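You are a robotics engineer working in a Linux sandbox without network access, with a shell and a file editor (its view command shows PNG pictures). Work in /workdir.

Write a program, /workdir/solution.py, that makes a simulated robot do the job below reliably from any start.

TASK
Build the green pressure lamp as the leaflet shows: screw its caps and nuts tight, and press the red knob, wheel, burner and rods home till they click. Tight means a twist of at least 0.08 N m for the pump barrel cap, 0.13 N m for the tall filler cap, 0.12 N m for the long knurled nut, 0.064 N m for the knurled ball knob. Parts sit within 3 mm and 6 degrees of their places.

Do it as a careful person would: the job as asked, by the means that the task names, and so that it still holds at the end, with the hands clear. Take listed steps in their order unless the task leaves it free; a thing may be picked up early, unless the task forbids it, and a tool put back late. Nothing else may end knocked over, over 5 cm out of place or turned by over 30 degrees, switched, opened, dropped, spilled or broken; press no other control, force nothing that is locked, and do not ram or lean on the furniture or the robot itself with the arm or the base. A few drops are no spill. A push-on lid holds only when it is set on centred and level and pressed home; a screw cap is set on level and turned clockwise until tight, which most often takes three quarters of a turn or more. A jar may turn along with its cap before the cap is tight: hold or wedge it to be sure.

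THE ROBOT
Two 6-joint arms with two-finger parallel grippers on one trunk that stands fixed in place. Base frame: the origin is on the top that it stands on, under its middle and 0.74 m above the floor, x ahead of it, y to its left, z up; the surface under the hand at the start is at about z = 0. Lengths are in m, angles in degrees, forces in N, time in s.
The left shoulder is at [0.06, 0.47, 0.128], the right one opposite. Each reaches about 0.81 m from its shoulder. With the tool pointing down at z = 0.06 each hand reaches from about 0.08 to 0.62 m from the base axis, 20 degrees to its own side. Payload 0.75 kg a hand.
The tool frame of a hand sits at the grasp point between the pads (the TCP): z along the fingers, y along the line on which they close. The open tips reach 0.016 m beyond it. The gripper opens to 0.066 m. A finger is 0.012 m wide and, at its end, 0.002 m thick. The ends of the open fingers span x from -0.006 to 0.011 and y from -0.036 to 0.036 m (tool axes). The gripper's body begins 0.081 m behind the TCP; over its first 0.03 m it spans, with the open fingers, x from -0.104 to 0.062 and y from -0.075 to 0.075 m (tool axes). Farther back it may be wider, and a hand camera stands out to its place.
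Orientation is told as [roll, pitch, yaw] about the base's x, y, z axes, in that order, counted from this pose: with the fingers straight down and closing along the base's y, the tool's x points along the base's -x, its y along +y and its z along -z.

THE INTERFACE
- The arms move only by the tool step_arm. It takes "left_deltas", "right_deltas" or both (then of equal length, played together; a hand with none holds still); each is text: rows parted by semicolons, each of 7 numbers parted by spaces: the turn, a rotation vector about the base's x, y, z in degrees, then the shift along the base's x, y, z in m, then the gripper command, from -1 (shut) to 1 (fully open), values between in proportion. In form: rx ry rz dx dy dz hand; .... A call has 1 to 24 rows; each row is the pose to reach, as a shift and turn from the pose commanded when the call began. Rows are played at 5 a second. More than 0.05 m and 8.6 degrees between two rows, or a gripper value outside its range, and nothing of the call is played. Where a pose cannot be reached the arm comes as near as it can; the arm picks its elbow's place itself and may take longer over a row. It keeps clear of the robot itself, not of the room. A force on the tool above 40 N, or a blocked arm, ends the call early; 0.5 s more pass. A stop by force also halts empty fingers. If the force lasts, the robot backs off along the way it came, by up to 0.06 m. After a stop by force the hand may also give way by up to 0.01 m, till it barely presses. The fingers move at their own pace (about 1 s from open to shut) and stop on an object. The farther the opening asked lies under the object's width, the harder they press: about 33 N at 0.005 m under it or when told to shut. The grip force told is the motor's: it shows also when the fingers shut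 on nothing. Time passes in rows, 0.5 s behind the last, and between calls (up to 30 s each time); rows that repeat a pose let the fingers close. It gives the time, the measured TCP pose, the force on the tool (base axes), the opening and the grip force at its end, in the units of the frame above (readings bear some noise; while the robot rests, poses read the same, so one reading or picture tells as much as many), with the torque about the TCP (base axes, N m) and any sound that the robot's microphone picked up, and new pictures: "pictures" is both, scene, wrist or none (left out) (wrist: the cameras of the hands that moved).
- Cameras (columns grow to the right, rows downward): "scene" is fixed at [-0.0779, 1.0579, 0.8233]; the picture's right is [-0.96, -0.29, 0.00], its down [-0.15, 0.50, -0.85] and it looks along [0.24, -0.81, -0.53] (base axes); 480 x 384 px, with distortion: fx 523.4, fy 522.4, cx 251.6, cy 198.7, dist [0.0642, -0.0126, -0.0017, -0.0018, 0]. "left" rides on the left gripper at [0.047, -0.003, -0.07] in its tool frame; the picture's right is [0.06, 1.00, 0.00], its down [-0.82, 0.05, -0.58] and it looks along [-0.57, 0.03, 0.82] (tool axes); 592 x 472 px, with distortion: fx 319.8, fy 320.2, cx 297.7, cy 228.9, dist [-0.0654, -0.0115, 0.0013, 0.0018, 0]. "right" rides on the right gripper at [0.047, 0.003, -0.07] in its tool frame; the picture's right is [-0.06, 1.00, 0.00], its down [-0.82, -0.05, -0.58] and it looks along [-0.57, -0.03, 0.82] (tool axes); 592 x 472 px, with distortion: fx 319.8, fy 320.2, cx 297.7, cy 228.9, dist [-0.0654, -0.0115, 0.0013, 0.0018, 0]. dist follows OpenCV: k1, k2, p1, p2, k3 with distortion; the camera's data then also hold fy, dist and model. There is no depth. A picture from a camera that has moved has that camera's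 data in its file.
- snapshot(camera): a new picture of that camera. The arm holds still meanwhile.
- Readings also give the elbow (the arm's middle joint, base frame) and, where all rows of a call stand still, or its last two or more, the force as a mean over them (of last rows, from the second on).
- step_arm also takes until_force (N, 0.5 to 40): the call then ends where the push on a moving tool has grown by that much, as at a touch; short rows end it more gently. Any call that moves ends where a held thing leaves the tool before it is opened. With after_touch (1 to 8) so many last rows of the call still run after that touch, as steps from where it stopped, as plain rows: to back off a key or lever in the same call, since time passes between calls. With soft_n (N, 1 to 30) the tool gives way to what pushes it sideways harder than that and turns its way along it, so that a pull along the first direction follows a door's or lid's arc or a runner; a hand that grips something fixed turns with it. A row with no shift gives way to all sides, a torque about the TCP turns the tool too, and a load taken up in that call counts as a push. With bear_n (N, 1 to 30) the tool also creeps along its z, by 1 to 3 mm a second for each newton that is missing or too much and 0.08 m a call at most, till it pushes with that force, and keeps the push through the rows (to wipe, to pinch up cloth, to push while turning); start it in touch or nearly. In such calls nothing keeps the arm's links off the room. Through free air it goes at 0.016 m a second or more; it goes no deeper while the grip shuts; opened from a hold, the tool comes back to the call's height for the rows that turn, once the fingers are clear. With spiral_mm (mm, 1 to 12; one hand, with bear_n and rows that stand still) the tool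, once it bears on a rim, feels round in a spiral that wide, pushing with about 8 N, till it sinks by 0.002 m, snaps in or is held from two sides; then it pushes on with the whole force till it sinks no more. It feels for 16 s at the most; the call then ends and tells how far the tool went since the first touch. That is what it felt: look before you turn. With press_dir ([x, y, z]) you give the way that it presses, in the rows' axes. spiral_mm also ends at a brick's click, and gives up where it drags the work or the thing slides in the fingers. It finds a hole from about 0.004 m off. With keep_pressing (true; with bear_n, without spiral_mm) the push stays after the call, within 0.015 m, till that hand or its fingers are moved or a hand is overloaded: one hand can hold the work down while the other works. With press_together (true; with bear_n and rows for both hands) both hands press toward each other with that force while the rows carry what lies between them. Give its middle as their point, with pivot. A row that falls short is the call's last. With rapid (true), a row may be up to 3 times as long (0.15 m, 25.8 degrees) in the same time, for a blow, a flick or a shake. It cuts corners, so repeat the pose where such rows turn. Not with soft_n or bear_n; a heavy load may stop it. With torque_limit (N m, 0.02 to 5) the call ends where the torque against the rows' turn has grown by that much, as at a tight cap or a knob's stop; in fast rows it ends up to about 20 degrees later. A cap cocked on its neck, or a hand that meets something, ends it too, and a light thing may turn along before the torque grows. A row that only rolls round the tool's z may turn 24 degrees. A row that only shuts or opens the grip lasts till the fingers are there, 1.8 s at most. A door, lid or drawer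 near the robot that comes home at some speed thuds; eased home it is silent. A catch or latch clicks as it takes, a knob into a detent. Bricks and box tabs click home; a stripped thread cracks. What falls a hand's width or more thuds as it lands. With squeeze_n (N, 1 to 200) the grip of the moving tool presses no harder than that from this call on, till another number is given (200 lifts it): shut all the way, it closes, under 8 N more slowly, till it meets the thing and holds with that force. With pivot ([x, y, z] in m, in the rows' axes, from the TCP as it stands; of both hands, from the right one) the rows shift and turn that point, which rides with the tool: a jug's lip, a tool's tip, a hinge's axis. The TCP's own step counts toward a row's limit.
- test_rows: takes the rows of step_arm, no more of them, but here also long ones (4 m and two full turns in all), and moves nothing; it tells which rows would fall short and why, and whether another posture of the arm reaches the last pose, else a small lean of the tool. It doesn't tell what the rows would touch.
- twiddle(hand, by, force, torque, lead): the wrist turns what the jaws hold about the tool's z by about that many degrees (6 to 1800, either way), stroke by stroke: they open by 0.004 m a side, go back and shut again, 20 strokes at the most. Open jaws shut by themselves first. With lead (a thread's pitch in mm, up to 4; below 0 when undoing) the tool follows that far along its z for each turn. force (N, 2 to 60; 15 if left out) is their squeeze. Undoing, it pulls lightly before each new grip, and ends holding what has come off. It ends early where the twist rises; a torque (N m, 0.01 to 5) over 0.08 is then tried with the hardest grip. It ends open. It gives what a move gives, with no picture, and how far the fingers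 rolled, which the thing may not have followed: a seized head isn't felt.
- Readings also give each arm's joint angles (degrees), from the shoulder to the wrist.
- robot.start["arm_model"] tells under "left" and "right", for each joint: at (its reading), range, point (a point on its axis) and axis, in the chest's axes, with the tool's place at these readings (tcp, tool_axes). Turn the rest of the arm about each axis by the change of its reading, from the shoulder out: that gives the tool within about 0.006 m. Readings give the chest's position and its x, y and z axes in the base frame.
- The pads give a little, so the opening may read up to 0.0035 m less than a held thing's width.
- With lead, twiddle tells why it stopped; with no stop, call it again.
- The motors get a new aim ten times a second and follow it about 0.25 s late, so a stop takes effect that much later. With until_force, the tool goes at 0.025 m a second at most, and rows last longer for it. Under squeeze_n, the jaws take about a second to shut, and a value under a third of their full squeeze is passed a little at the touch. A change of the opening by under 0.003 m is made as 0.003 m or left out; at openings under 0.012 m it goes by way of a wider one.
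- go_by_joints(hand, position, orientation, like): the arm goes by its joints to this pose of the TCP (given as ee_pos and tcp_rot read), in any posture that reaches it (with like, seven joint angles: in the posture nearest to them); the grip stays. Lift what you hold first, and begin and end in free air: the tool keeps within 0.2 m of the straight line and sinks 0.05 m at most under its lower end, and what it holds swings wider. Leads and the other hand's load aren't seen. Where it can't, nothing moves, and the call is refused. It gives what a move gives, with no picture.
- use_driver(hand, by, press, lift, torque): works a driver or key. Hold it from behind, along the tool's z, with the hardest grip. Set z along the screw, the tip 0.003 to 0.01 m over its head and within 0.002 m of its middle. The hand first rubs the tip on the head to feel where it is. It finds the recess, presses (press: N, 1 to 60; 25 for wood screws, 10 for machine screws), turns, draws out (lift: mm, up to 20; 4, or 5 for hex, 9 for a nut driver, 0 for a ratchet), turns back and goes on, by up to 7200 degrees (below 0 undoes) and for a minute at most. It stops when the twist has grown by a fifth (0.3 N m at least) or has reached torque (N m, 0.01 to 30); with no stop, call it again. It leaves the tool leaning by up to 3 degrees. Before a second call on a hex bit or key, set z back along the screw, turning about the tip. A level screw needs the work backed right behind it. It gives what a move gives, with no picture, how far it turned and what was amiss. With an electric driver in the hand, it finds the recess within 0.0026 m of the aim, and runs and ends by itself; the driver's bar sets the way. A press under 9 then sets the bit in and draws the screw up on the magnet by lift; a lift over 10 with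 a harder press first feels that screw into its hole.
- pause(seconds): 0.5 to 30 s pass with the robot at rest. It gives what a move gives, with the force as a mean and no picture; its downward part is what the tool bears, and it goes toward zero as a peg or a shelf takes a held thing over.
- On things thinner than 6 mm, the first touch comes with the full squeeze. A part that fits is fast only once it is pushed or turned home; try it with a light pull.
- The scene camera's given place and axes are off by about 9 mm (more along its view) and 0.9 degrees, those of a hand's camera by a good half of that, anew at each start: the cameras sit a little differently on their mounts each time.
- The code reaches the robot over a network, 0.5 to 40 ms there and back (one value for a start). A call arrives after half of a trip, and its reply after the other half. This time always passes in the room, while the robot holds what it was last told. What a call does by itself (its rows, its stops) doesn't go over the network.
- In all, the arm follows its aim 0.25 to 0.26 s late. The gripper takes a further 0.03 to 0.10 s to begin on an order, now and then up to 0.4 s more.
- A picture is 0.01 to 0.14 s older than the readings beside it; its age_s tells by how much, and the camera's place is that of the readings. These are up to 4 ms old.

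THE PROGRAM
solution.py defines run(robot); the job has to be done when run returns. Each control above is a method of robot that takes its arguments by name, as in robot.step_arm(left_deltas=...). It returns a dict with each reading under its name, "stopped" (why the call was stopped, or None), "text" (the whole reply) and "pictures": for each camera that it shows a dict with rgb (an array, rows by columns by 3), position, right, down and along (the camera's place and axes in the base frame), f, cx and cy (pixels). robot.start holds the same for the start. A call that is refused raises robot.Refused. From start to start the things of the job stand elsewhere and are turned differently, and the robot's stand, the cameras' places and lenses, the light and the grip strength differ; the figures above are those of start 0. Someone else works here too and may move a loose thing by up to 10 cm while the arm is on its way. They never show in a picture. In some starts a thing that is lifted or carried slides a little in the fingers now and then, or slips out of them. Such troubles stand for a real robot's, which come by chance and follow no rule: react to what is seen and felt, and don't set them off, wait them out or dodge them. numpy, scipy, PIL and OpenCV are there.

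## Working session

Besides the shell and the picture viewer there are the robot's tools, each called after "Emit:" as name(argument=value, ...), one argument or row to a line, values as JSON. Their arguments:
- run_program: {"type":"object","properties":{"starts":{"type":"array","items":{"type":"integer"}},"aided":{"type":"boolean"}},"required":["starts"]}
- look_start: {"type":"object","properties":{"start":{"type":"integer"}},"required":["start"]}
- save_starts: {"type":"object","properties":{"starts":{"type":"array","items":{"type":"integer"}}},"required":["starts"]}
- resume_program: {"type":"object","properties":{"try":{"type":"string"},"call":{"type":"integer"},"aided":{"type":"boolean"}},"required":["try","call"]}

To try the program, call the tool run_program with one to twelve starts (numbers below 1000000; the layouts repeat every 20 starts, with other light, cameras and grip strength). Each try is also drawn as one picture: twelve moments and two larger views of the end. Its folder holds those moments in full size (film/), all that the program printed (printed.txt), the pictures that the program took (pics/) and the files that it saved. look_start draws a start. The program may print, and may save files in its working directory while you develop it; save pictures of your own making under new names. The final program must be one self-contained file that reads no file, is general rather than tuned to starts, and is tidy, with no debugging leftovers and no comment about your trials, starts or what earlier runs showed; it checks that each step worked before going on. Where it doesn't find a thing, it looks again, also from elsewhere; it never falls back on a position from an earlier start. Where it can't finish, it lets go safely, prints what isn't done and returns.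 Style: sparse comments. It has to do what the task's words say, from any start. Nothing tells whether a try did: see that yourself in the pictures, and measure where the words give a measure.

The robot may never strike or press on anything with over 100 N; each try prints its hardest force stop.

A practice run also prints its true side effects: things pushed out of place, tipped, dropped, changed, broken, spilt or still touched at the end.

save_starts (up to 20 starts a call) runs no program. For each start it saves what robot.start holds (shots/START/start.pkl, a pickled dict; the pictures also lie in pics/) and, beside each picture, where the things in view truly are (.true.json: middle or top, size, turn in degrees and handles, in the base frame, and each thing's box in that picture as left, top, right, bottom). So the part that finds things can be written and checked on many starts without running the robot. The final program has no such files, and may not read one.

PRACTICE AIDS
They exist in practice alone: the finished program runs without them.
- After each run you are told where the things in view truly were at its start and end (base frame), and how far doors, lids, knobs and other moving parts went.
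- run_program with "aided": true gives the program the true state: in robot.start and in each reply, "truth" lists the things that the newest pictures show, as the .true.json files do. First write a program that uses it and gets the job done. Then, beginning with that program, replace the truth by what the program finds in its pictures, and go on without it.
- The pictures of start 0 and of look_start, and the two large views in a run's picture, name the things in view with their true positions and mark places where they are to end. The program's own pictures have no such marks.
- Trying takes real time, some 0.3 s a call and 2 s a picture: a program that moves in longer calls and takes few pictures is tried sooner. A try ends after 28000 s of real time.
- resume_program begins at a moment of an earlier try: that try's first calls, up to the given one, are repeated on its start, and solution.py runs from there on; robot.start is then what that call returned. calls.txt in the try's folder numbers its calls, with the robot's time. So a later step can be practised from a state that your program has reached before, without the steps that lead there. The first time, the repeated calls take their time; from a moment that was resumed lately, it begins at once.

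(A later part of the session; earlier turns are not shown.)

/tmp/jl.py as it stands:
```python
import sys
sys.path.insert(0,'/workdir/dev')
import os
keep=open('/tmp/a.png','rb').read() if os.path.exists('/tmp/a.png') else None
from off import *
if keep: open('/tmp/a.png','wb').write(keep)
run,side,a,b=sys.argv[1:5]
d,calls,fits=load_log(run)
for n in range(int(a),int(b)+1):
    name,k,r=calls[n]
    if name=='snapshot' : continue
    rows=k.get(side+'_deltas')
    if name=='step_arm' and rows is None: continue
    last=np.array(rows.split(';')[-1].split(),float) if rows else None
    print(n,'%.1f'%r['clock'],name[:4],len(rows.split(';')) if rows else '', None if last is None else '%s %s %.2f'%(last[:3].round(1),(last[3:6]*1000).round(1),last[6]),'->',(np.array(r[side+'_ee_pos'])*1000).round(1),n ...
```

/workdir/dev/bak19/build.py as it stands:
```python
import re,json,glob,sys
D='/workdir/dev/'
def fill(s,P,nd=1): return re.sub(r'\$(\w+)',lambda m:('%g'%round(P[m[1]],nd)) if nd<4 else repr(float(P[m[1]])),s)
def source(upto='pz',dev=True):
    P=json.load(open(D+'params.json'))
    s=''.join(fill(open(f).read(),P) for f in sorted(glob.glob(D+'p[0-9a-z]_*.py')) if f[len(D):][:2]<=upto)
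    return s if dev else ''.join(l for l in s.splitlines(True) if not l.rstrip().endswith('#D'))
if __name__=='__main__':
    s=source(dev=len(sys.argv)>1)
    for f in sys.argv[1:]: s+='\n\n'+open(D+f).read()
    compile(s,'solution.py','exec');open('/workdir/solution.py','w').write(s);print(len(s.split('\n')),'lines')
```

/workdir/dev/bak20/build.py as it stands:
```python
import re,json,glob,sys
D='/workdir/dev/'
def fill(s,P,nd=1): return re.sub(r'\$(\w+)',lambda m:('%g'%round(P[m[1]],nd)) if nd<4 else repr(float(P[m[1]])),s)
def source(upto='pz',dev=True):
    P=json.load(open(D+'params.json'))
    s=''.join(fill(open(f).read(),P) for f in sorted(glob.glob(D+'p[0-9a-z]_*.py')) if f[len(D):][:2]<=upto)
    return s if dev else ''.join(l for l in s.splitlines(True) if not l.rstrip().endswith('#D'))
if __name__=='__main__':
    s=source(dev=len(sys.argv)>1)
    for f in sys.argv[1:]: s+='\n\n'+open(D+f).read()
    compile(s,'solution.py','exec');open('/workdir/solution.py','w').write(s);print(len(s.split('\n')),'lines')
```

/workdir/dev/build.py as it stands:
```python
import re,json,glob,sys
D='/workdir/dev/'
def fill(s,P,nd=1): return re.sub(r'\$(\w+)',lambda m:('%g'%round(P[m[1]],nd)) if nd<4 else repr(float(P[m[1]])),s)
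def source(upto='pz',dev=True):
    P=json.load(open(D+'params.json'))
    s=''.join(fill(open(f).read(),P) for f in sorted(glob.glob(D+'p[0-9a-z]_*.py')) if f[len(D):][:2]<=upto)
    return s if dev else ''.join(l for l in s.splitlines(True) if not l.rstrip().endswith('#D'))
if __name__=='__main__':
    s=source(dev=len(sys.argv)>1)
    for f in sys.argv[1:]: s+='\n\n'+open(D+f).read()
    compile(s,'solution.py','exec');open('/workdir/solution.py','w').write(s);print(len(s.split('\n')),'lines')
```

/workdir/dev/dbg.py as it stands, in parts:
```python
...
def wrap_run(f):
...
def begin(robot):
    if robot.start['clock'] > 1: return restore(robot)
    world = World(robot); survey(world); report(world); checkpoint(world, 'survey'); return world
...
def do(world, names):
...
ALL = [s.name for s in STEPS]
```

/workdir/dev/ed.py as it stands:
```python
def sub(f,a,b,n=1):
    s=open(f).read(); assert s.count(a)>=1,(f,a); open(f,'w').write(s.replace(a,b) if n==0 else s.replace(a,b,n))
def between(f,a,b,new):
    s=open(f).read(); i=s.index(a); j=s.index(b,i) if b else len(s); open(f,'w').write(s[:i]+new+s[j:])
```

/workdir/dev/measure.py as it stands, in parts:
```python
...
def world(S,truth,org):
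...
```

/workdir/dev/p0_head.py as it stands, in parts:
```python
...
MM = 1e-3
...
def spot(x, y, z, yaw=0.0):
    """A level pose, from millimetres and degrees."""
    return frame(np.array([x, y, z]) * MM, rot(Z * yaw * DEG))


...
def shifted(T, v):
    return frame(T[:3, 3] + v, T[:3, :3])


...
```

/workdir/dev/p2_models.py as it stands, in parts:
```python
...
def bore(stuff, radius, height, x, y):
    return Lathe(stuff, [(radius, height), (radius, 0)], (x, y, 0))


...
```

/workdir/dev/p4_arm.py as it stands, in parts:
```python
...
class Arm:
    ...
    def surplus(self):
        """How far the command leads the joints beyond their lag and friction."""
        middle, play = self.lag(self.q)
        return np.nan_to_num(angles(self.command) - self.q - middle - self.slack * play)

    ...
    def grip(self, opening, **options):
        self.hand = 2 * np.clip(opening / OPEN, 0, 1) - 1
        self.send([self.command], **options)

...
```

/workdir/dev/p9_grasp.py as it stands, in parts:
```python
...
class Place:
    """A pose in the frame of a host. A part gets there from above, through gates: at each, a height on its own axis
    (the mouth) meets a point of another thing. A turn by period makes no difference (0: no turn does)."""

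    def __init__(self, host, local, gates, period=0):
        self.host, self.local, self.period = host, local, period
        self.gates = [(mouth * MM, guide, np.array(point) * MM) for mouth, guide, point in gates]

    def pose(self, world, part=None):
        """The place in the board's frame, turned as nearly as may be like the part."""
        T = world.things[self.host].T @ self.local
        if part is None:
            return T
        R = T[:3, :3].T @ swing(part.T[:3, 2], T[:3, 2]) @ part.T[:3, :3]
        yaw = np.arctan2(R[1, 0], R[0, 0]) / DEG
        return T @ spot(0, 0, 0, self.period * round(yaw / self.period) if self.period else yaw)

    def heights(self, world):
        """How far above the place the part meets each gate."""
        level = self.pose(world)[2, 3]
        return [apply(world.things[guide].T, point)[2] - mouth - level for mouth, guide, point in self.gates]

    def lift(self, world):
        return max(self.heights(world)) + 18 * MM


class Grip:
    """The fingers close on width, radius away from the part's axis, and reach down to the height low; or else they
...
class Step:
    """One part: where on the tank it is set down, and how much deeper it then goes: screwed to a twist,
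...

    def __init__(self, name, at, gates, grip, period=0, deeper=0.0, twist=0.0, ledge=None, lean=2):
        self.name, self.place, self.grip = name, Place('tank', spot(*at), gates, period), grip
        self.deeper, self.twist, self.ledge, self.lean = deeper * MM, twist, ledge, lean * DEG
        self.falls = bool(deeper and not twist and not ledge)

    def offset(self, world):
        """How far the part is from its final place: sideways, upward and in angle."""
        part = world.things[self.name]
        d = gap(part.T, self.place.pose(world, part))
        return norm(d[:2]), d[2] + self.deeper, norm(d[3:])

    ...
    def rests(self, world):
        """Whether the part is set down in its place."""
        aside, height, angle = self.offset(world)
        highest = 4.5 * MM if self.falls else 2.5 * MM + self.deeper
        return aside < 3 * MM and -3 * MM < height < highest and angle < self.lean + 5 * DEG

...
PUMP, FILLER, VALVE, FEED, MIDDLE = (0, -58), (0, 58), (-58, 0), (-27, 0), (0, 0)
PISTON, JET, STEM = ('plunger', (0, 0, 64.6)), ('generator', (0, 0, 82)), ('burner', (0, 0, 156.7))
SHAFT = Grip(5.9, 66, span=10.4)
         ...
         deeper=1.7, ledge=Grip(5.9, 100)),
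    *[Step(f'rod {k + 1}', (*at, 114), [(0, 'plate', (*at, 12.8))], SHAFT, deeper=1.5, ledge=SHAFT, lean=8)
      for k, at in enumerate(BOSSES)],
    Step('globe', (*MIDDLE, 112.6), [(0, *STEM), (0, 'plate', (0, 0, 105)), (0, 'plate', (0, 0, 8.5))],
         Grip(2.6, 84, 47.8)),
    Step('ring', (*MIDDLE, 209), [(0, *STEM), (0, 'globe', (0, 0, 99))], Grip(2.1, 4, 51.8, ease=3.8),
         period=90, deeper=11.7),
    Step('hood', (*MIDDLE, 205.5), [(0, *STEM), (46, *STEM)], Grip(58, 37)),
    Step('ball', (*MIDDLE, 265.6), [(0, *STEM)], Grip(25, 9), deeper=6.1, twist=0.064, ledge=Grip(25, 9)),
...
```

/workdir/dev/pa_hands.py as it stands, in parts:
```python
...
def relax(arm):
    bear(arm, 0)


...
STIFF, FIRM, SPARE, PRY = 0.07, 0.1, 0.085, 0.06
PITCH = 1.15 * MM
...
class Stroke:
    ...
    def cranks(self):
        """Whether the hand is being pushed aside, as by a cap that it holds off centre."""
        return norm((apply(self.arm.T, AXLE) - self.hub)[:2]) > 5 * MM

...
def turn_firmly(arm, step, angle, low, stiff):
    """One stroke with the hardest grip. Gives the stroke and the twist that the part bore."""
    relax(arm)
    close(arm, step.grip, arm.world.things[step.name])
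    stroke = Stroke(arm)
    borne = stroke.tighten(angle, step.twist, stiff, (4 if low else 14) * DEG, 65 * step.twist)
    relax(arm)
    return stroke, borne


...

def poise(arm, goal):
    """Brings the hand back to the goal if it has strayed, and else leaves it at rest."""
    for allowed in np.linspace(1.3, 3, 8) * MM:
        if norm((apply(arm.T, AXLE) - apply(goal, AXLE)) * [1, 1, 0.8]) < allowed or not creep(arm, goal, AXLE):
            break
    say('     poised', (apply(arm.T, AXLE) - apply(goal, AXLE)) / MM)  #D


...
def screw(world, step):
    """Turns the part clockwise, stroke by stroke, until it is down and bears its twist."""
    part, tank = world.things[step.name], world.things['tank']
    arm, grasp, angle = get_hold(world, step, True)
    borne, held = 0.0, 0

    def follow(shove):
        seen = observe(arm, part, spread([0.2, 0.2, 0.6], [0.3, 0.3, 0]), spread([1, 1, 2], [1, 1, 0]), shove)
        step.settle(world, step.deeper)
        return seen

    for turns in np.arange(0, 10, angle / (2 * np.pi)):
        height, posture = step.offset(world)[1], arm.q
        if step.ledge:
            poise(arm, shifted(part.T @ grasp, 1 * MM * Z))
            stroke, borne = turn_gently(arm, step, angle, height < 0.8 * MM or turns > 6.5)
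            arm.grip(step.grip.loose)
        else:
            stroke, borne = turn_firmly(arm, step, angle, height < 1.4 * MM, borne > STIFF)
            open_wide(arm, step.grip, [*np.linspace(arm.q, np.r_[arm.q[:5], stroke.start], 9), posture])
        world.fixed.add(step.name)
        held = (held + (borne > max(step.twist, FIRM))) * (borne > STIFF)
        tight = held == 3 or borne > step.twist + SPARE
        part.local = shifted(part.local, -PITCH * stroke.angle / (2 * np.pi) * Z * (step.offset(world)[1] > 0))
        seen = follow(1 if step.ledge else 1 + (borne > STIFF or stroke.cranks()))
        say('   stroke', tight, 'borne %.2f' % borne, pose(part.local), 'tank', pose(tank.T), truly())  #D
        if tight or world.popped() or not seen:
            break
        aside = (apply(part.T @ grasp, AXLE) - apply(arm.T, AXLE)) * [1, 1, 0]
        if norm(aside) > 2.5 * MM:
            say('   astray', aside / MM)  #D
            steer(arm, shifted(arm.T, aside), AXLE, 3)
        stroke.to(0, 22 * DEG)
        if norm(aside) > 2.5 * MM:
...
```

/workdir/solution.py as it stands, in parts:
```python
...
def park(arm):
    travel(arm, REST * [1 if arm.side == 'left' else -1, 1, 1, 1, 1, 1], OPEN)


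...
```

```bash
cd /workdir/dev; R=020 /tmp/seg 129 nut | grep -v " fit " | cut -c1-190 | sed -n '/1158\/1139/,$p' | head -60; python /tmp/jl.py 020_start129 right 1150 1200 2>&1 | cut -c1-200 | head -60
```

```text
1158/1139      turn True 131.4 130.0 [-30.52   4.92 145.8 ] [-0.4 -0.2  4.8] twist 0.15 lag 1.57 op 19.5 [(-167.0, 0.142)]
1159/1139      turn True 132.9 131.2 [-30.54   4.93 145.79] [0.5 0.1 4.7] twist 0.18 lag 1.92 op 19.5 [(-168.0, 0.142)]
1160/1140      turn True 134.4 132.8 [-30.42   4.94 145.9 ] [ 0.7 -0.6  3.8] twist 0.17 lag 1.78 op 19.5 [(-169.0, 0.142)]
1161/1141      turn True 135.9 134.1 [-30.46   4.96 145.88] [0.9 0.  4.3] twist 0.18 lag 2.02 op 19.5 [(-170.0, 0.142)]
1162/1142      turn True 137.4 135.7 [-30.45   4.93 145.87] [1.5 1.9 4.8] twist 0.17 lag 1.87 op 19.5 [(-172.0, 0.142)]
1163/1142      turn True 138.9 137.5 [-30.53   4.97 145.78] [ 4.2  7.6 12.5] twist 0.17 lag 1.60 op 19.5 [(-173.0, 0.142)]
1164/1143      turn True 140.4 138.7 [-30.5    5.08 145.79] [0.3 0.9 4.4] twist 0.15 lag 1.89 op 19.5 [(-174.0, 0.142)]
1166/1145    widened 38.5 [2.78 4.32 4.4  4.36]
1168/1145    spin tank 0 0.58 at0 0.52
1168/1145    observe nut True (-30.5 5.2 127.5|0.3 -0.1 -70.2) local (-27.2 0.6 115.2|0.4 -0.2 -62.0)
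1168/1145    stroke False borne 0.18 (-27.2 0.6 115.2|0.4 -0.2 -62.0) tank (-3.9 0.6 12.3|-0.0 0.1 -8.2) [(-174.0, 0.142)]
1169/1150      turn True 0.0 -2.0 [-31.24   4.29 162.91] [ -5.8 -10.3  -3.7] twist -0.06 lag 0.43 op 38.5 [(-174.0, 0.142)]
1169/1150      creep [  0.63   0.38 -15.87  -1.31  -0.98  -1.82] [ 0.43  0.    2.97 -1.18 -2.98  1.87] [-0. -0. -0. -0. -0. -0.] [ -5.8 -10.3  -3.7]
1170/1152      creep [-0.39  0.22 -0.62 -0.71  0.08 -0.98] [ 0.12  0.    0.12 -0.16 -0.12  0.95] [ 1. -0.  1. -1. -1.  1.] [2.4 4.1 3.1]
1171/1152      creep [-0.3   1.15 -0.48 -0.43  0.11 -0.6 ] [ 0.09  0.    0.09  0.   -0.33  0.59] [ 1. -0.  1. -1. -1.  1.] [-2.8 -5.7 -1.2]
1174/1155    gripped opening 4.5 [-2.9 -4.7  0.5]
1174/1155 TROUBLE the nut is not between the fingers 
1178/1161   hold left cost 6.1 lean 4 turn 315 angle 180 [ -65.85   36.21   49.19   -0.62   90.36 -135.52]
1178/1161   hold right cost 3.4 lean 0 turn 262 angle 180 [ 64.19  29.41  61.42  -2.29  90.35 -81.05]
1178/1161   watch 50 best 2.45 own 0.21 far 0.19 slope 14
1185/1169      creep [ 0.07 -0.31 -2.87  0.06 -0.43 -0.01] [ 0.09  0.    0.54 -0.27 -0.45  0.  ] [ 1. -1.  1. -1. -1.  1.] [ 6.6 12.4  3.3]
1186/1170      creep [ 0.58  0.03 -0.78 -0.02 -0.32 -0.09] [ 0.    0.    0.15 -0.14 -0.22  0.  ] [ 1. -1.  1. -1. -1.  1.] [ 4.9 11.7  3.4]
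1187/1170      creep [-0.57  0.48 -2.5   0.1   0.02 -0.09] [ 0.08  0.    0.47  0.   -0.5   0.16] [ 1. -1.  1. -1. -1.  1.] [4.9 9.  2.2]
1188/1171      creep [-0.48  0.27 -2.5   0.01  0.07 -0.1 ] [ 0.06  0.    0.47  0.   -0.46  0.  ] [ 1. -1.  1. -1. -1.  1.] [ 4.3 10.8  3. ]
1189/1172      creep [ 0.46 -0.73 -4.86 -0.1   0.14 -0.18] [ 0.    0.    0.92 -0.21 -0.76  0.16] [ 1. -1.  1. -1. -1.  1.] [5.  9.6 3.2]
1190/1173      creep [ 0.16  0.37 -2.5   0.18  0.27  0.18] [ 0.    0.    0.47  0.   -0.58  0.  ] [ 1. -1.  1. -1. -1.  1.] [ 6.  10.3  3. ]
1191/1174      creep [ 0.15 -0.04 -2.5   0.11  0.49  0.28] [ 0.    0.    0.47 -0.04 -0.48  0.  ] [ 1. -1.  1. -1. -1.  1.] [ 5.5 10.1  3. ]
1192/1174      creep [-0.04 -0.38 -0.9  -0.04  0.52  0.29] [ 0.    0.    0.17 -0.03 -0.07  0.  ] [ 1. -1.  1. -1. -1.  1.] [4.5 9.7 2.3]
1193/1175      creep [0.17 0.22 0.   0.12 0.48 0.29] None [ 1. -1.  1. -1. -1.  1.] [5.1 9.5 2.1]
1193/1175    at grasp (-0.1 0.3 1.9|0.2 0.5 0.3)
1195/1177    gripped opening 20.0 [ 0.7  1.8 -0.2]
1196/1178    >> step_arm stopped in row 3 (right hand): the torque grew by the amount asked; the commanded pose is now the measured one stopped in row 3 (right hand): the torque grew by the 
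1196/1178      turn False 1.1 1.1 [-33.59   4.05 145.55] [-2.5 -6.8 -0.5] twist -0.12 lag 0.02 op 20.0 [(-177.0, 0.142)]
1198/1179      turn True 2.3 1.0 [-33.51   3.89 145.53] [ 0.  -2.8  2.1] twist 0.19 lag 1.67 op 19.8 [(-177.0, 0.142)]
1199/1180      turn True 3.8 2.7 [-33.47   4.01 145.42] [2.6 6.1 8.9] twist 0.17 lag 1.45 op 19.8 [(-179.0, 0.142)]
1200/1181      turn True 5.3 3.7 [-33.52   4.   145.4 ] [2.4 0.8 4.5] twist 0.19 lag 2.01 op 19.8 [(-179.0, 0.142)]
1201/1182      turn True 6.8 5.4 [-33.48   4.   145.3 ] [3.6 6.5 9.1] twist 0.17 lag 1.74 op 20.0 [(179.0, 0.142)]
1202/1182      turn True 8.3 6.8 [-33.54   4.08 145.19] [1.8 1.1 3.4] twist 0.18 lag 1.86 op 20.0 [(179.0, 0.142)]
1203/1183      turn True 9.8 8.5 [-33.49   4.1  145.07] [ 3.2  4.3 10.3] twist 0.21 lag 1.68 op 20.0 [(177.0, 0.142)]
1204/1184      turn True 11.3 9.9 [-33.51   4.19 145.16] [-0.2 -1.7  4. ] twist 0.21 lag 1.78 op 20.0 [(176.0, 0.142)]
1206/1186    widened 39.0 [2.69 3.96 3.98 3.98]
1208/1186    spin tank 0 0.60 at0 0.54
1208/1186    observe nut True (-32.8 3.8 128.0|-0.0 -1.1 -70.0) local (-26.8 0.4 115.7|0.2 -1.1 -61.9)
1208/1186    stroke True borne 0.21 (-26.8 0.4 115.7|0.2 -1.1 -61.9) tank (-6.6 -0.4 12.3|-0.0 0.1 -8.1) [(176.0, 0.142)]
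1209/1189    widened 39.0 [2.94 4.28 4.31 4.31]
1212/1191    spin tank 0 0.60 at0 0.54
1212/1191    observe nut True (-32.8 3.6 128.0|-0.3 -1.2 -70.0) local (-26.7 0.4 115.6|-0.1 -1.3 -62.0)
1212/1191 RESULT nut True 338s (-26.7 0.4 115.6|-0.1 -1.3 -62.0) []
1212/1191 CHECKPOINT nut
1150 1123.0 step 1 [-0.1 -0.3 -1.3] [ 1.2 -0.6  0. ] 0.17 -> [283.2 -28.4 154.1] [ 63.9  28.8  62.8  -1.7  89.  -45.6] [1.8 3.8 2.3] op 38.5 
1151 1123.7 step 1 [ 0.2 -0.   0.1] [-0.2  0.5 -0.2] 0.17 -> [283.2 -28.4 154.2] [ 63.9  28.8  62.8  -1.8  89.  -45.6] [2.1 4.6 1.3] op 38.5 
1152 1124.8 step 1 [0. 0. 0.] [0. 0. 0.] -1.00 -> [283.8 -28.7 154.2] [ 63.9  28.8  62.8  -2.   88.9 -45.5] [2.7 2.3 0.7] op 19.5 
1153 1128.8 step 17 [  2.5   0.5 -64. ] [0. 0. 0.] -1.00 -> [283.9 -28.8 154. ] [63.9 28.7 63.  -1.9 88.7 17.9] [-2.4 -3.8 -0.3] op 19.5 
1154 1135.7 step 17 [  2.5   0.5 -64. ] [0. 0. 0.] -1.00 -> [283.3 -28.8 153.8] [63.9 28.7 63.1 -1.9 88.7 81.5] [2.2 5.6 3.2] op 19.5 stopped in row 17 (right hand)
1155 1136.5 step 1 [-1.2  0.6  0. ] [-1.  -1.3 -9.1] -1.00 -> [283.4 -28.8 153.8] [63.9 28.7 63.1 -1.9 88.7 81.4] [2.7 3.3 8.6] op 19.5 
1156 1137.2 step 1 [ 0.  -0.1 -1.5] [0. 0. 0.] -1.00 -> [283.4 -28.8 153.8] [63.9 28.7 63.1 -1.9 88.7 81.5] [1.6 2.9 8.8] op 19.5 
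1157 1137.9 step 1 [ 0.  -0.1 -1.5] [0. 0. 0.] -1.00 -> [283.3 -28.8 153.8] [63.9 28.7 63.1 -1.9 88.7 82.8] [2.8 2.5 8.4] op 19.5 
1158 1138.6 step 1 [ 0.  -0.1 -1.5] [0. 0. 0.] -1.00 -> [283.3 -28.8 153.8] [63.9 28.7 63.1 -1.9 88.7 84.5] [-0.4 -0.2  4.8] op 19.5 
1159 1139.4 step 1 [ 0.  -0.1 -1.5] [0. 0. 0.] -1.00 -> [283.3 -28.8 153.8] [63.9 28.7 63.1 -1.9 88.7 85.7] [0.5 0.1 4.7] op 19.5 
1160 1140.1 step 1 [ 0.  -0.1 -1.5] [0. 0. 0.] -1.00 -> [283.4 -28.8 153.9] [63.9 28.7 63.1 -1.9 88.7 87.3] [ 0.7 -0.6  3.8] op 19.5 
1161 1140.8 step 1 [ 0.  -0.1 -1.5] [0. 0. 0.] -1.00 -> [283.4 -28.8 153.9] [64.  28.7 63.1 -1.9 88.7 88.6] [0.9 0.  4.3] op 19.5 
1162 1141.6 step 1 [ 0.  -0.1 -1.5] [0. 0. 0.] -1.00 -> [283.4 -28.8 153.9] [64.  28.7 63.1 -1.9 88.7 90.2] [1.5 1.9 4.8] op 19.5 
1163 1142.3 step 1 [ 0.  -0.1 -1.5] [0. 0. 0.] -1.00 -> [283.3 -28.8 153.8] [64.  28.7 63.1 -2.  88.7 92. ] [ 4.2  7.6 12.5] op 19.5 
1164 1143.0 step 1 [ 0.  -0.1 -1.5] [0. 0. 0.] -1.00 -> [283.3 -28.7 153.8] [64.  28.7 63.1 -2.  88.7 93.2] [0.3 0.9 4.4] op 19.5 
1165 1143.8 step 1 [ 2.6 -1.4  1.9] [ 1.2  2.3 22.2] -1.00 -> [283.2 -28.6 153.7] [64.  28.7 63.1 -2.  88.6 93.1] [ 3.4  7.5 -2.9] op 19.5 
1166 1144.9 step 1 [0. 0. 0.] [0. 0. 0.] 0.17 -> [283.1 -28.6 154. ] [64.1 28.6 63.1 -2.1 88.6 92.9] [ 3.2  6.1 -0.6] op 38.5 
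1169 1150.1 step 7 [ -5.9  -0.5 140.3] [0. 0. 0.] 0.17 -> [282.3 -28.6 170.8] [ 63.6  28.6  59.9  -0.8  92.  -47.5] [ -5.8 -10.3  -3.7] op 38.5 
1170 1151.8 step 6 [-0.6 -1.  -1.4] [ -1.2  -0.7 -16. ] 0.17 -> [283.2 -28.5 155.7] [ 64.   28.8  62.6  -2.1  89.2 -46.3] [2.4 4.1 3.1] op 38.5 
1171 1152.5 step 1 [-0.  -0.1 -0.8] [-0.4  0.2 -0.5] 0.17 -> [283.1 -29.4 155.6] [ 64.   28.8  62.6  -2.2  89.4 -45.9] [-2.8 -5.7 -1.2] op 38.5 
1172 1153.3 step 1 [ 0.3 -0.1 -0.5] [-0.4  1.1 -0.4] 0.17 -> [283.4 -28.4 155.5] [ 64.   28.8  62.6  -2.2  89.1 -45.2] [0.7 2.  2.9] op 38.5 
1173 1154.0 step 1 [0.4 1.1 0.7] [ 2.1 -0.3 18.7] 0.17 -> [282.  -28.3 170.6] [ 63.9  28.8  59.6  -1.6  92.4 -45.9] [-4.9 -9.6 -3.3] op 38.5 
1174 1155.3 step 1 [0. 0. 0.] [0. 0. 0.] -1.00 -> [282.7 -28.8 172.2] [ 63.7  28.9  59.2  -1.3  92.6 -46.2] [-2.9 -4.7  0.5] op 4.5 
1176 1156.8 step 1 [0.2 0.9 0.7] [-0.8 -0.7 16.7] -1.00 -> [283.9 -29.8 179.3] [ 63.4  30.   56.1  -0.9  96.  -46.8] [ -5.3 -12.4 -13.1] op 4.5 
1177 1159.0 step 1 [0. 0. 0.] [0. 0. 0.] -0.19 -> [283.3 -29.7 177.1] [ 63.5  30.   56.4  -0.9  95.7 -46.8] [-0.6  0.1 -1.3] op 26.5 
1178 1161.0 step 7 [-1.7  1.6 -0.6] [ 2.8  0.1 56.9] -0.19 -> [286.1 -27.1 246.7] [ 62.9  38.1  28.6   0.  116.2 -47.1] [ -5.9 -12.4  -7.4] op 26.5 
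1180 1164.1 go_b  None -> [286.3 -27.  246.9] [ 62.9  38.2  28.3   0.  116.4 -47.1] [ -5.6 -10.6  -5. ] op 26.5 
1181 1166.7 step 8 [ 0.7 -2.3 36.2] [ -5.1  -0.8 -30.2] -0.13 -> [282.8 -26.1 200.5] [ 64.2  32.4  47.8  -2.2 102.6 -81.8] [ 6.7 13.9  5.1] op 29.5 
1182 1167.5 go_b  None -> [283.5 -25.5 199.8] [ 64.2  32.4  47.9  -2.3 102.3 -81.9] [-0.1  0.6  0.5] op 29.5 
1184 1168.8 step 2 [ 2.1 -1.5 -0.9] [ -4.2  -3.6 -22.3] -0.13 -> [279.7 -28.6 168.8] [ 64.5  29.3  59.3  -2.5  93.  -80.4] [ 6.6 12.4  3.3] op 29.5 
1186 1169.7 step 1 [-0.2 -0.2  0.1] [ 0.1 -0.2 -2.8] -0.13 -> [279.2 -29.  166.7] [ 64.6  29.   60.1  -2.6  92.3 -80.4] [ 4.9 11.7  3.4] op 29.5 
1187 1170.4 step 1 [ 0.  -0.2  0. ] [ 0.6  0.  -0.7] -0.13 -> [280.3 -29.4 167. ] [ 64.6  29.   60.1  -2.9  92.3 -80.4] [4.9 9.  2.2] op 29.5 
1188 1171.1 step 1 [ 0. -0. -0.] [-0.5  0.5 -2.4] -0.13 -> [280.2 -29.2 167.1] [ 64.6  29.   60.2  -2.9  92.2 -80.4] [ 4.3 10.8  3. ] op 29.5 
1189 1171.8 step 1 [-0.   0.   0.1] [-0.4  0.3 -2.4] -0.13 -> [279.3 -28.2 166.1] [ 64.8  28.9  60.4  -2.9  91.9 -80.3] [5.  9.6 3.2] op 29.5 
1190 1172.9 step 2 [-0.2 -0.1 -0.1] [ 0.5 -0.6 -4.8] -0.13 -> [279.6 -29.4 158.6] [ 64.8  28.9  61.9  -3.2  90.6 -79.9] [ 6.  10.3  3. ] op 29.5 
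1191 1173.6 step 1 [ 0.1 -0.   0. ] [ 0.2  0.4 -2.4] -0.13 -> [279.6 -29.  157.3] [ 64.9  28.8  62.2  -3.3  90.2 -79.7] [ 5.5 10.1  3. ] op 29.5 
1192 1174.4 step 1 [-0. -0.  0.] [ 0.2  0.  -2.4] -0.13 -> [279.8 -28.7 155.7] [ 64.9  28.8  62.6  -3.3  89.7 -79.7] [4.5 9.7 2.3] op 29.5 
1193 1175.1 step 1 [-0.1  0.   0. ] [-0.  -0.3 -0.9] -0.13 -> [279.6 -29.3 154.1] [ 64.9  28.8  62.9  -3.3  89.6 -79.7] [5.1 9.5 2.1] op 29.5 
1194 1176.0 step 1 [-0.4  0.2 -0.2] [ 1.2  0.8 -3.4] -0.13 -> [280.  -29.4 152.9] [ 64.9  28.8  63.1  -3.5  89.3 -79.7] [2.6 4.  0.1] op 29.5 
1195 1177.0 step 1 [0. 0. 0.] [0. 0. 0.] -1.00 -> [279.3 -29.  153.2] [ 64.9  28.8  63.1  -3.2  89.3 -79.7] [ 0.7  1.8 -0.2] op 20.0 
1196 1177.9 step 17 [  3.6  -0.9 -63.9] [0. 0. 0.] -1.00 -> [279.4 -29.2 153.4] [ 64.9  28.8  63.1  -3.2  89.3 -78.6] [-2.5 -6.8 -0.5] op 20.0 stopped in row 3 (right hand):
1197 1178.7 step 1 [-1.1  0.7 -0. ] [-1.4 -1.  -9.1] -1.00 -> [279.5 -29.3 153.4] [ 64.9  28.8  63.1  -3.2  89.3 -78.9] [ 0.3 -0.6  5.5] op 19.8 
1198 1179.4 step 1 [ 0.  -0.1 -1.5] [0. 0. 0.] -1.00 -> [279.5 -29.3 153.4] [ 64.9  28.8  63.1  -3.3  89.4 -78.7] [ 0.  -2.8  2.1] op 19.8 
1199 1180.1 step 1 [ 0.  -0.1 -1.5] [0. 0. 0.] -1.00 -> [279.5 -29.2 153.3] [ 64.9  28.8  63.1  -3.4  89.3 -77. ] [2.6 6.1 8.9] op 19.8 
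1200 1180.8 step 1 [ 0.  -0.1 -1.5] [0. 0. 0.] -1.00 -> [279.5 -29.2 153.3] [ 64.9  28.8  63.1  -3.3  89.3 -76. ] [2.4 0.8 4.5] op 19.8 
```

```bash
cd /workdir/dev; cat > /tmp/v.py <<'E'
import re,glob,numpy as np
for f in sorted(glob.glob('/workdir/runs/0[12][089]_start*/out.txt')):
    if not re.search('/(019|020)_',f): continue
    step=None; stopped=False; z=None; out=[]
    for l in open(f):
        m=re.search(r'STEP (.*)',l)
        if m: step=m[1]
        if step not in('pump cap','filler cap','nut'): continue
        if 'at grasp' in l: stopped=False; z=None
        m=re.search(r'(\d+)/\d+\s+turn (True|False) (\S+) (\S+) \[\s*(\S+)\s+(\S+)\s+(\S+)\s*\]',l)
        if m:
            zz=float(m[7])
            if m[2]=='False': stopped=True
            if m[3]=='0.0' and z is not None:
                if stopped or abs(zz-z)>2: out.append('%s%s:%s %.0f'%(step[0],'*' if stopped else '',m[1],zz-z))
            z=zz
    print(f[14:26],'; '.join(out))
E
python /tmp/v.py; cat /tmp/jl.py
```

```text
019_start104 n:1089 -2
019_start105 n:1012 3; n:1023 2; n:1032 3; n:1067 3
019_start106 f:613 -2
019_start107 n*:1100 3; n*:1120 6
019_start108 f:544 3; f:602 2; n:1029 2
019_start109 f:564 3; f:575 2; f*:671 15
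019_start110 f:621 2; f:634 2; n*:1159 4
019_start112 
019_start113 p:286 2; p:303 2; f*:708 2; n*:1192 7; n*:1219 4
019_start116 p*:257 1; n:1053 3; n:1086 3; n:1097 2; n:1117 7; n:1130 4; n*:1159 7; n*:1187 3
019_start117 
019_start120 f:553 3; f:564 3; f:595 2; f:606 3; f:619 2
020_start111 n:1092 3; n:1115 3; n:1156 2; n*:1179 7
020_start114 f:564 2; f:609 4; f:634 2
020_start115 n*:1127 3; n*:1147 4
020_start118 f:639 3; n:1144 2; n:1156 3; n:1168 3; n:1190 3
020_start119 n*:1145 2
020_start121 n*:1155 3; n*:1177 3
020_start122 f:579 3; f:615 2; f:627 2; f:639 3; n*:1144 3
020_start123 n*:1171 4; n*:1192 5
020_start124 f:577 -2; f:614 -3; n*:1132 3
020_start126 n:1056 -2; n:1068 -2; n:1080 -3; n:1108 -5
020_start129 n*:1169 17
020_start136 n:1129 3
import sys
sys.path.insert(0,'/workdir/dev')
import os
keep=open('/tmp/a.png','rb').read() if os.path.exists('/tmp/a.png') else None
from off import *
if keep: open('/tmp/a.png','wb').write(keep)
run,side,a,b=sys.argv[1:5]
d,calls,fits=load_log(run)
for n in range(int(a),int(b)+1):
    name,k,r=calls[n]
    if name=='snapshot' : continue
    rows=k.get(side+'_deltas')
    if name=='step_arm' and rows is None: continue
    last=np.array(rows.split(';')[-1].split(),float) if rows else None
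    print(n,'%.1f'%r['clock'],name[:4],len(rows.split(';')) if rows else '', None if last is None else '%s %s %.2f'%(last[:3].round(1),(last[3:6]*1000).round(1),last[6]),'->',(np.array(r[side+'_ee_pos'])*1000).round(1),np.array(r[side+'_joint angles'])[[0,1,3,4,5,6]],np.array(r[side+'_force']),'op %.1f'%(r[side+'_opening']*1000),(r['stopped'] or '')[:30])
```

```bash
cd /workdir/dev; cat > /tmp/v.py <<'E'
import re,glob,numpy as np
for f in sorted(glob.glob('/workdir/runs/020_start*/out.txt')):
    step=None; out=[]
    for l in open(f):
        m=re.search(r'STEP (.*)',l)
        if m: step=m[1]
        if step!='ball': continue
        m=re.search(r'hold (\w+) cost (\S+) lean (\d+) turn \d+ angle (\d+)',l)
        if m and m[2]!='inf': out.append('[%s lean %s angle %s]'%(m[1][0],m[3],m[4]))
        m=re.search(r'stroke (True|False) borne (\S+) \((\S+) (\S+) (\S+)\|',l)
        if m: out.append('%.1f:%s'%(float(m[5])-259.5,('%d'%round(100*float(m[2])) if float(m[2]) else '-')))
    out=[o for i,o in enumerate(out) if not (o.endswith(':-') and i+1<len(out) and out[i+1].endswith(':-'))]
    print(f[18:26],' '.join(out))
E
python /tmp/v.py
```

```text
start111 [l lean 36 angle 30] [r lean 20 angle 45] 0.8:- 0.7:1 0.6:-2 0.5:1 0.3:2 0.3:7 0.3:6 0.2:9 0.2:15
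start114 [l lean 40 angle 30] [r lean 24 angle 45] 0.7:- 0.6:3 0.5:2 0.3:1 0.2:2 0.1:2 0.1:9 0.1:14 0.1:16
start115 [l lean 36 angle 30] [r lean 20 angle 45] 0.8:- 0.7:1 0.5:3 0.4:5 0.4:7 0.2:9 0.2:11 0.2:11 0.2:13
start118 [l lean 36 angle 30] [r lean 24 angle 45] 0.8:- 0.7:2 0.6:3 0.5:2 0.4:1 0.3:8 0.3:11 0.3:12 0.3:15
start119 [l lean 36 angle 30] [r lean 20 angle 45] 0.7:- 0.5:7 0.5:8 0.4:6 0.3:- 0.2:3 0.2:7 0.2:14 0.3:23
start121 [l lean 40 angle 30] [r lean 28 angle 30] 1.3:- 1.2:1 1.2:4 1.1:6 1.1:2 1.0:3 0.9:-1 0.9:1 0.8:2 0.7:- 0.7:2 0.6:- 0.5:2 0.5:2 0.4:- 0.3:7 0.3:10 0.3:10 0.3:7 0.3:6 0.2:7 0.2:9 0.2:11 0.3:12 0.3:12
start122 [l lean 40 angle 30] [r lean 28 angle 30] 1.3:- 1.2:6 1.2:1 1.1:4 1.0:2 1.0:4 0.9:3 0.9:7 0.8:4 0.7:4 0.7:2 0.6:5 0.5:-1 0.5:5 0.4:- 0.3:4 0.3:4 0.3:12 0.2:9 0.2:13 0.2:16
start123 [l lean 36 angle 30] [r lean 24 angle 45] 0.8:- 0.7:6 0.7:3 0.5:5 0.4:4 0.3:5 0.3:12 0.3:13 0.3:14
start124 
start126 [l lean 40 angle 30] [r lean 28 angle 30] 1.0:- 1.0:5 1.0:8 0.9:1 0.8:5 0.7:5 0.8:11 0.6:5 0.6:7 0.5:5 0.4:4 0.4:7 0.4:8 0.3:8 0.3:8 0.2:10 0.2:5 0.1:8 0.1:3 0.0:12 0.0:16
start129 [l lean 36 angle 30] [r lean 20 angle 45] 0.8:- 0.7:5 0.6:-1 0.5:2 0.4:2 0.3:-1 0.2:3 0.1:9 0.1:10 0.1:7 0.1:9 0.1:8 0.1:7 0.1:7 0.1:7 0.1:6 0.2:8 0.1:7 0.1:9 0.2:9 0.1:7 0.0:5 0.0:7 0.1:8 0.1:7 0.1:6 0.1:6 0.2:10 0.1:7 0.1:7 0.1:4 0.1:6 0.1:4 [l lean 36 angle 30] [r lean 20 angle 45] 0.1:9 0.1:7 0.1:9 0.1:10 0.2:10 0.2:10
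start136 [l lean 36 angle 30] [r lean 20 angle 45] 0.7:- 0.5:6 0.4:5 0.2:6 0.1:5 0.0:5 0.1:11 0.1:10 0.1:7 0.2:8 0.2:10 0.2:11 0.2:11
```

```bash
cd /workdir/dev; cat > /tmp/v.py <<'E'
import re,glob,numpy as np
TW={'pump cap':(.08,72.7-4.9),'filler cap':(.13,74-4.8),'nut':(.12,120-5.2)}
for f in sorted(glob.glob('/workdir/runs/0[12][089]_start*/out.txt')):
    if not re.search('/(019|020)_',f): continue
    step=None; rec=[]; out=[]
    for l in open(f):
        m=re.search(r'STEP (.*)',l)
        if m: step=m[1]
        if step not in TW: continue
        if 'at grasp' in l: rec=[]
        m=re.search(r'stroke (True|False) borne (\S+) \((\S+) (\S+) (\S+)\|',l)
        if m:
            rec.append((float(m[5])-TW[step][1],float(m[2]))); h,t=np.array(rec).T; tw=TW[step][0]
            new=any(len(t)>=n and t[-n:].mean()>least and h[-n]-h[-1]<=.35*(n-1)*1.15/2 for n,least in((1,tw+.085),(3,max(tw,.1))))
            if new!=(m[1]=='True') or m[1]=='True': out.append('%s %s%s '%(step[0],m[1][0],'T' if new else 'F')+' '.join('%.1f:%d'%(a,100*b) for a,b in rec[-3:]))
    print(f[14:26],' | '.join(out))
E
python /tmp/v.py
```

```text
019_start104 p TT 0.5:0 -0.1:0 0.0:19 | f TT 0.6:0 -0.2:0 -0.2:22 | n TT 0.9:0 0.5:0 -0.1:22
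019_start105 p TT -0.3:11 -0.1:14 0.1:18 | f TT 0.7:0 -0.1:0 -0.2:24 | n TT 1.0:0 0.7:0 -0.6:22
019_start106 p TT 0.8:0 0.0:16 -0.1:18 | f TT 0.8:0 0.1:3 -0.4:25 | n FT -0.4:12 0.1:16 0.1:13 | n TT 0.1:16 0.1:13 0.2:17
019_start107 p TT 0.7:0 0.0:1 -0.1:17 | f TT 0.8:0 0.1:2 -0.4:24 | n TF 0.5:16 0.0:14 0.0:18
019_start108 p TT 0.8:0 0.1:0 -0.1:25 | f TT 0.1:0 -0.7:1 -0.4:22 | n TT 0.9:1 0.4:20 0.8:21
019_start109 p TT 1.1:0 0.4:3 -0.1:26
019_start110 p TT 1.1:0 0.5:1 0.1:18 | f TT 1.0:1 0.2:1 -0.3:23 | n TT 0.8:1 0.7:13 0.7:22
019_start112 p TT 0.7:0 0.0:10 -0.3:20 | f TT 0.3:1 -0.3:0 0.0:26 | n TT 1.3:0 0.8:0 0.3:23
019_start113 p TT 0.5:0 0.0:15 0.0:18 | f TT 0.1:0 0.1:21 0.0:28 | n TT -0.7:15 -0.9:16 -0.6:16
019_start116 p TT 0.3:2 0.1:15 -0.2:19 | f TT 0.9:0 0.3:2 -0.1:23 | n TT 0.2:16 0.2:18 0.2:23
019_start117 p TT 1.0:0 0.2:0 0.1:19 | f TT 1.0:0 0.3:0 0.2:24 | n TT 1.5:0 0.9:12 0.5:22
019_start120 p TT 1.0:0 0.4:3 0.0:19 | f TT 1.1:0 0.2:0 0.1:22 | n TT 0.4:3 -0.2:3 -0.5:23
020_start111 p TT 0.6:0 -0.1:0 -0.2:23 | f TT 1.2:0 0.2:0 -0.5:24 | n TT 0.1:0 0.4:18 0.5:21
020_start114 p TT 1.3:0 0.7:1 0.3:27 | f TT 1.0:0 0.4:3 -0.2:22 | n TT 0.4:1 -0.1:0 0.0:23
020_start115 p TT 1.7:0 0.7:0 -0.1:19 | f TT 0.3:0 -0.3:2 -0.3:24 | n FT 0.3:0 0.1:17 0.4:20 | n TT 0.1:17 0.4:20 0.6:24
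020_start118 p TT 1.0:0 0.3:0 0.1:23 | f TT 0.4:2 -0.4:0 -0.2:25 | n TT 0.8:0 0.1:4 0.1:22
020_start119 p TT 1.1:0 0.5:0 0.0:26 | f TT 0.6:0 0.0:3 -0.3:27 | n TT 0.0:0 0.5:14 0.5:21
020_start121 p TT 1.1:0 0.5:0 -0.3:18 | f TT 2.7:0 2.2:0 1.1:23 | n FT 0.4:6 0.4:14 0.3:18 | n TT 0.4:14 0.3:18 0.2:19
020_start122 p TT 0.3:0 -0.3:1 0.1:19 | f TT 2.1:0 1.3:0 0.1:23 | n FT -0.6:11 -0.6:16 -0.7:20 | n TT -0.6:16 -0.7:20 -0.7:13
020_start123 p TT 0.5:1 -0.1:1 0.0:17 | f TT 0.4:2 -0.3:5 -0.2:24 | n FT 0.3:0 0.9:17 1.0:20 | n TT 0.9:17 1.0:20 1.2:22
020_start124 p TT 0.8:0 0.2:0 0.1:23 | f TT 0.9:1 0.1:1 -0.2:22 | n FT 0.4:12 0.2:18 0.0:20 | n TT 0.2:18 0.0:20 0.1:21
020_start126 p TT 0.5:1 -0.3:12 -0.1:20 | f TT 2.1:0 1.3:0 0.4:24 | n FT -0.3:7 -0.3:18 -0.7:17 | n TT -0.3:18 -0.7:17 -0.9:22
020_start129 p TT 1.2:3 0.5:1 0.0:20 | f TT 0.7:1 -0.2:1 -0.2:23 | n TT 0.9:21
020_start136 p TT 1.3:0 0.5:1 0.2:17 | f TT 2.0:0 1.2:2 0.3:24 | n TT 1.3:1 1.0:2 1.2:21
```

```bash
cd /workdir/dev; cat > /tmp/e.py <<'E'
from ed import *
f='p9_grasp.py'
sub(f,'''    """A pose in the frame of a host. A part gets there from above, through gates: at each, a height on its own axis
    (the mouth) meets a point of another thing. A turn by period makes no difference (0: no turn does)."""

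    def __init__(self, host, local, gates, period=0):
        self.host, self.local, self.period = host, local, period
''','''    """A pose on a host, in its frame or in that of a datum. A part gets there from above, through gates: at each,
    a height on its own axis (the mouth) meets a point of another thing.
    A turn by period makes no difference (0: no turn does)."""

    def __init__(self, host, local, gates, period=0, datum=None):
        self.host, self.local, self.period, self.datum = host, local, period, datum or host
''')
sub(f,"T = world.things[self.host].T @ self.local","T = world.things[self.datum].T @ self.local")
sub(f,'''    def __init__(self, name, at, gates, grip, period=0, deeper=0.0, twist=0.0, ledge=None, lean=2):
        self.name, self.place, self.grip = name, Place('tank', spot(*at), gates, period), grip
''','''    def __init__(self, name, at, gates, grip, period=0, deeper=0.0, twist=0.0, ledge=None, lean=2, on=None):
        self.name, self.place, self.grip = name, Place('tank', spot(*at), gates, period, on), grip
''')
sub(f,"return aside < 3 * MM and","return aside < 3.5 * MM and")
sub(f,'''    *[Step(f'rod {k + 1}', (*at, 114), [(0, 'plate', (*at, 12.8))], SHAFT, deeper=1.5, ledge=SHAFT, lean=8)
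''','''    *[Step(f'rod {k + 1}', (*at, 4), [(0, 'plate', (*at, 12.8))], SHAFT, deeper=1.5, ledge=SHAFT, lean=8, on='plate')
''')
sub(f,'''    Step('globe', (*MIDDLE, 112.6), [(0, *STEM), (0, 'plate', (0, 0, 105)), (0, 'plate', (0, 0, 8.5))],
         Grip(2.6, 84, 47.8)),
    Step('ring', (*MIDDLE, 209), [(0, *STEM), (0, 'globe', (0, 0, 99))], Grip(2.1, 4, 51.8, ease=3.8),
         period=90, deeper=11.7),
''','''    Step('globe', (*MIDDLE, 2.6), [(0, *STEM), (0, 'plate', (0, 0, 105)), (0, 'plate', (0, 0, 8.5))],
         Grip(2.6, 84, 47.8), on='plate'),
    Step('ring', (*MIDDLE, 99), [(0, *STEM), (0, 'globe', (0, 0, 99))], Grip(2.1, 4, 51.8, ease=3.8),
         period=90, deeper=11.7, on='plate'),
''')
f='pa_hands.py'
sub(f,'''    """One stroke with the hardest grip. Gives the stroke and the twist that the part bore."""
    relax(arm)
''','''    """One stroke with the hardest grip. Gives the stroke and the twist that the part bore."""
    if arm.force[2] < 7:
        arm.idle = arm.surplus()
    relax(arm)
''')
sub(f,'''def poise(arm, goal):''','''def stalls(record):
    """Whether the last gentle strokes all but failed to bring the part down; the fewer, the more twist they need."""
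    heights, twists, turns = np.array(record[::-1]).T
    return any(len(twists) >= n and twists[:n].mean() > least
               and heights[n - 1] - heights[0] < 0.35 * PITCH * turns[:n - 1].sum()
               for n, least in ((4, 0.13), (6, 0.09), (10, 0.05)))


def poise(arm, goal):''')
sub(f,"    borne, held = 0.0, 0\n","    borne, held, record = 0.0, 0, []\n")
sub(f,"np.arange(0, 10, angle / (2 * np.pi))","np.arange(0, 12, angle / (2 * np.pi))")
sub(f,'''        held = (held + (borne > max(step.twist, FIRM))) * (borne > STIFF)
        tight = held == 3 or borne > step.twist + SPARE
        part.local = shifted(part.local, -PITCH * stroke.angle / (2 * np.pi) * Z * (step.offset(world)[1] > 0))
        seen = follow(1 if step.ledge else 1 + (borne > STIFF or stroke.cranks()))
''','''        turned = stroke.angle / (2 * np.pi)
        part.local = shifted(part.local, -PITCH * turned * Z * (step.offset(world)[1] > 0))
        seen = follow(1 if step.ledge else 1 + (borne > STIFF or stroke.cranks()))
        record.append((step.offset(world)[1], borne, turned))
        held = (held + (borne > max(step.twist, FIRM))) * (borne > STIFF)
        tight = stalls(record) if step.ledge else held == 3 or borne > step.twist + SPARE
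''')
E
PYTHONPATH=$PYTHONPATH:. python /tmp/e.py; cat t_job.py
```

```text
from t_plan import *
import off,traceback
G=vars(off);LOUD=[]
def say_(*a):
    s=' '.join(map(str,a))
    if any(k in s for k in('plan','hold','TROUBLE','watch')): LOUD.append(s)
G['say']=say_;G['traceback']=traceback
B0=frame(np.array([68.6,-194,16.9])*MM,rot(np.array([-46.5,-53.2,-16.7])*DEG));C0=np.array([14,-138,0])*MM
def full(st,seed=0):
    rb,w=mkworld(st);tr=truth_of(st);o=origin(tr);rnd=np.random.default_rng(st+100*seed)
    for a in w.arms: a.view=View(rb.start['pictures'][a.side],a.camera(),a.wood);a.view.arm=a
    for n,T in HOMES.items(): w.put(n,T,spread(1,1))
    for n in ZONES:
        c=np.array(tr[n]['centre'])-o if n in tr else np.array([-.16,-.04,0]) if n=='ball' else np.array([-.18,-.12,.01])
        if n=='burner':
            if tr[n]['tilt']>10: w.put(n,frame(c*[1,1,0],rot(Z*(tr[n]['yaw']+130)*DEG))@shifted(B0,-C0),spread(1,1))
        elif n=='nut':
            R=rot(Z*rnd.uniform(0,6.3))@rot(Y*90*DEG);c[2]=floor(c)+.0103;w.put(n,frame(c-R@Z*.015,R),spread(1,1))
        else:
            if n=='ball':
                O=np.vstack([apply(t.T,t.cloud) for t in list(w.things.values())[1:]])
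                while 1:
                    c=np.r_[rnd.uniform(-.2,-.15),rnd.uniform(-.29,-.02),0]
                    if norm(O[:,:2]-c[:2],axis=1).min()>.035: break
            w.put(n,frame(np.r_[c[:2],floor(c)]),spread(1,1))
    return rb,w
S={}
def look_(arm): arm.view.T=arm.camera();return arm.view
G["spin"]=lambda *a:0
def observe_(arm,part,*a):
    if part is not arm.held and 'T' in S:
        part.local=inv(part.parent.T)@S.pop('T')
    return True
_move,_press,_screw=move,press,screw
def move_(w,step,plan):
    _rel=G['release']
    def rel(arm,grip,host):
        S['T']=shifted(plan.place.pose(w,arm.held),-step.deeper*Z*(step.falls and plan.place is step.place));_rel(arm,grip,host)
    G['release']=rel
    try:_move(w,step,plan)
    finally:G['release']=_rel
def press_(w,step):
    w.sounds.append('snap');S['T']=shifted(w.things[step.name].T,-step.deeper*Z);_press(w,step)
def screw_(w,step):
    S['n']=0;S['T']=shifted(w.things[step.name].T,-step.deeper*Z);_screw(w,step)
def run_(s,angle,*a):
    s.to(angle);S['n']+=1;return 1.0*(S['n']>1)
def inspect_(w,part):
    _p=G['which_way'];G['which_way']=lambda p,*a:(p.T,.8,True)
    try:_inspect(w,part)
    finally:G['which_way']=_p
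_inspect=inspect
_grip=Arm.grip
def push_(arm,most): pass
G['push']=push_
def grip_(s,o,**k): _grip(s,o or S['width'],**k)
def close_(arm,grip,part,sq=200): S['width']=max(grip.width,1e-4);arm.grip(0)
G.update(look=look_,observe=observe_,track=lambda *a:True,move=move_,press=press_,screw=screw_,inspect=inspect_,close=close_)
Arm.grip=grip_;Stroke.tighten=run_
if __name__=='__main__':
  verbose='-v' in sys.argv
  for st in map(int,[a for a in sys.argv[1:] if a!='-v']):
    rb,w=full(st%20,st//20);T0=time.process_time()
    for a,y in((w.left,170),(w.right,-250)): aim(a,np.array([0,y,15])*MM,0,65,.3)
    out=[]
    for step in STEPS:
        t0=time.process_time();LOUD.clear();r0=rb.rows
        ok=build_in(w,step)
        P=[s for s in LOUD if 'plan' in s]
        if len(P)>1 or not ok or float(P[0].split('cost ')[1].split()[0])>6: out.append('%s%s[%s]'%(step.name,'' if ok else '!!!',' '.join(s.split(' to ')[0].split()[-1][0]+s.split('cost ')[1].split()[0] for s in P)))
        if verbose or not ok: print(step.name,*LOUD[:12],sep='\n',flush=True)
    for a in w.arms: park(a)
    print('START',st,'%.0fs'%(time.process_time()-T0),' '.join(out),flush=True)
```

```bash
cd /workdir/dev; (OMP_NUM_THREADS=1 python t_job.py 0 2>&1 | tail -20) & (OMP_NUM_THREADS=1 python t_job.py 7 2>&1 | tail -20); wait
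```

```text
START 0 78s nut[r2.3 r3.8] rod 1[l1.4 r2.8]
START 7 81s nut[r1.7 r4.6] rod 1[l2.0 r1.9] rod 2[l2.0 r1.8]
```

```bash
cd /workdir/dev; cat exp9.py; cat > exp13.py <<'E'
LIMIT = 3800
def run(robot):
    world = begin(robot)
    do(world, ALL)
    for a in world.arms: park(a)
run = wrap_run(run)
E
python build.py dbg.py exp13.py; wc -l /workdir/solution.py; df -h /workdir | tail -1; du -sh /workdir/runs
```

```text
TRIES = 6
LIMIT = 3000
def run(robot):
    world = begin(robot)
    do(world, ALL)
    for a in world.arms: park(a)
run = wrap_run(run)
2475 lines
2474 /workdir/solution.py
/dev/vda        252G   20G   62G  25% /
19G	/workdir/runs
```

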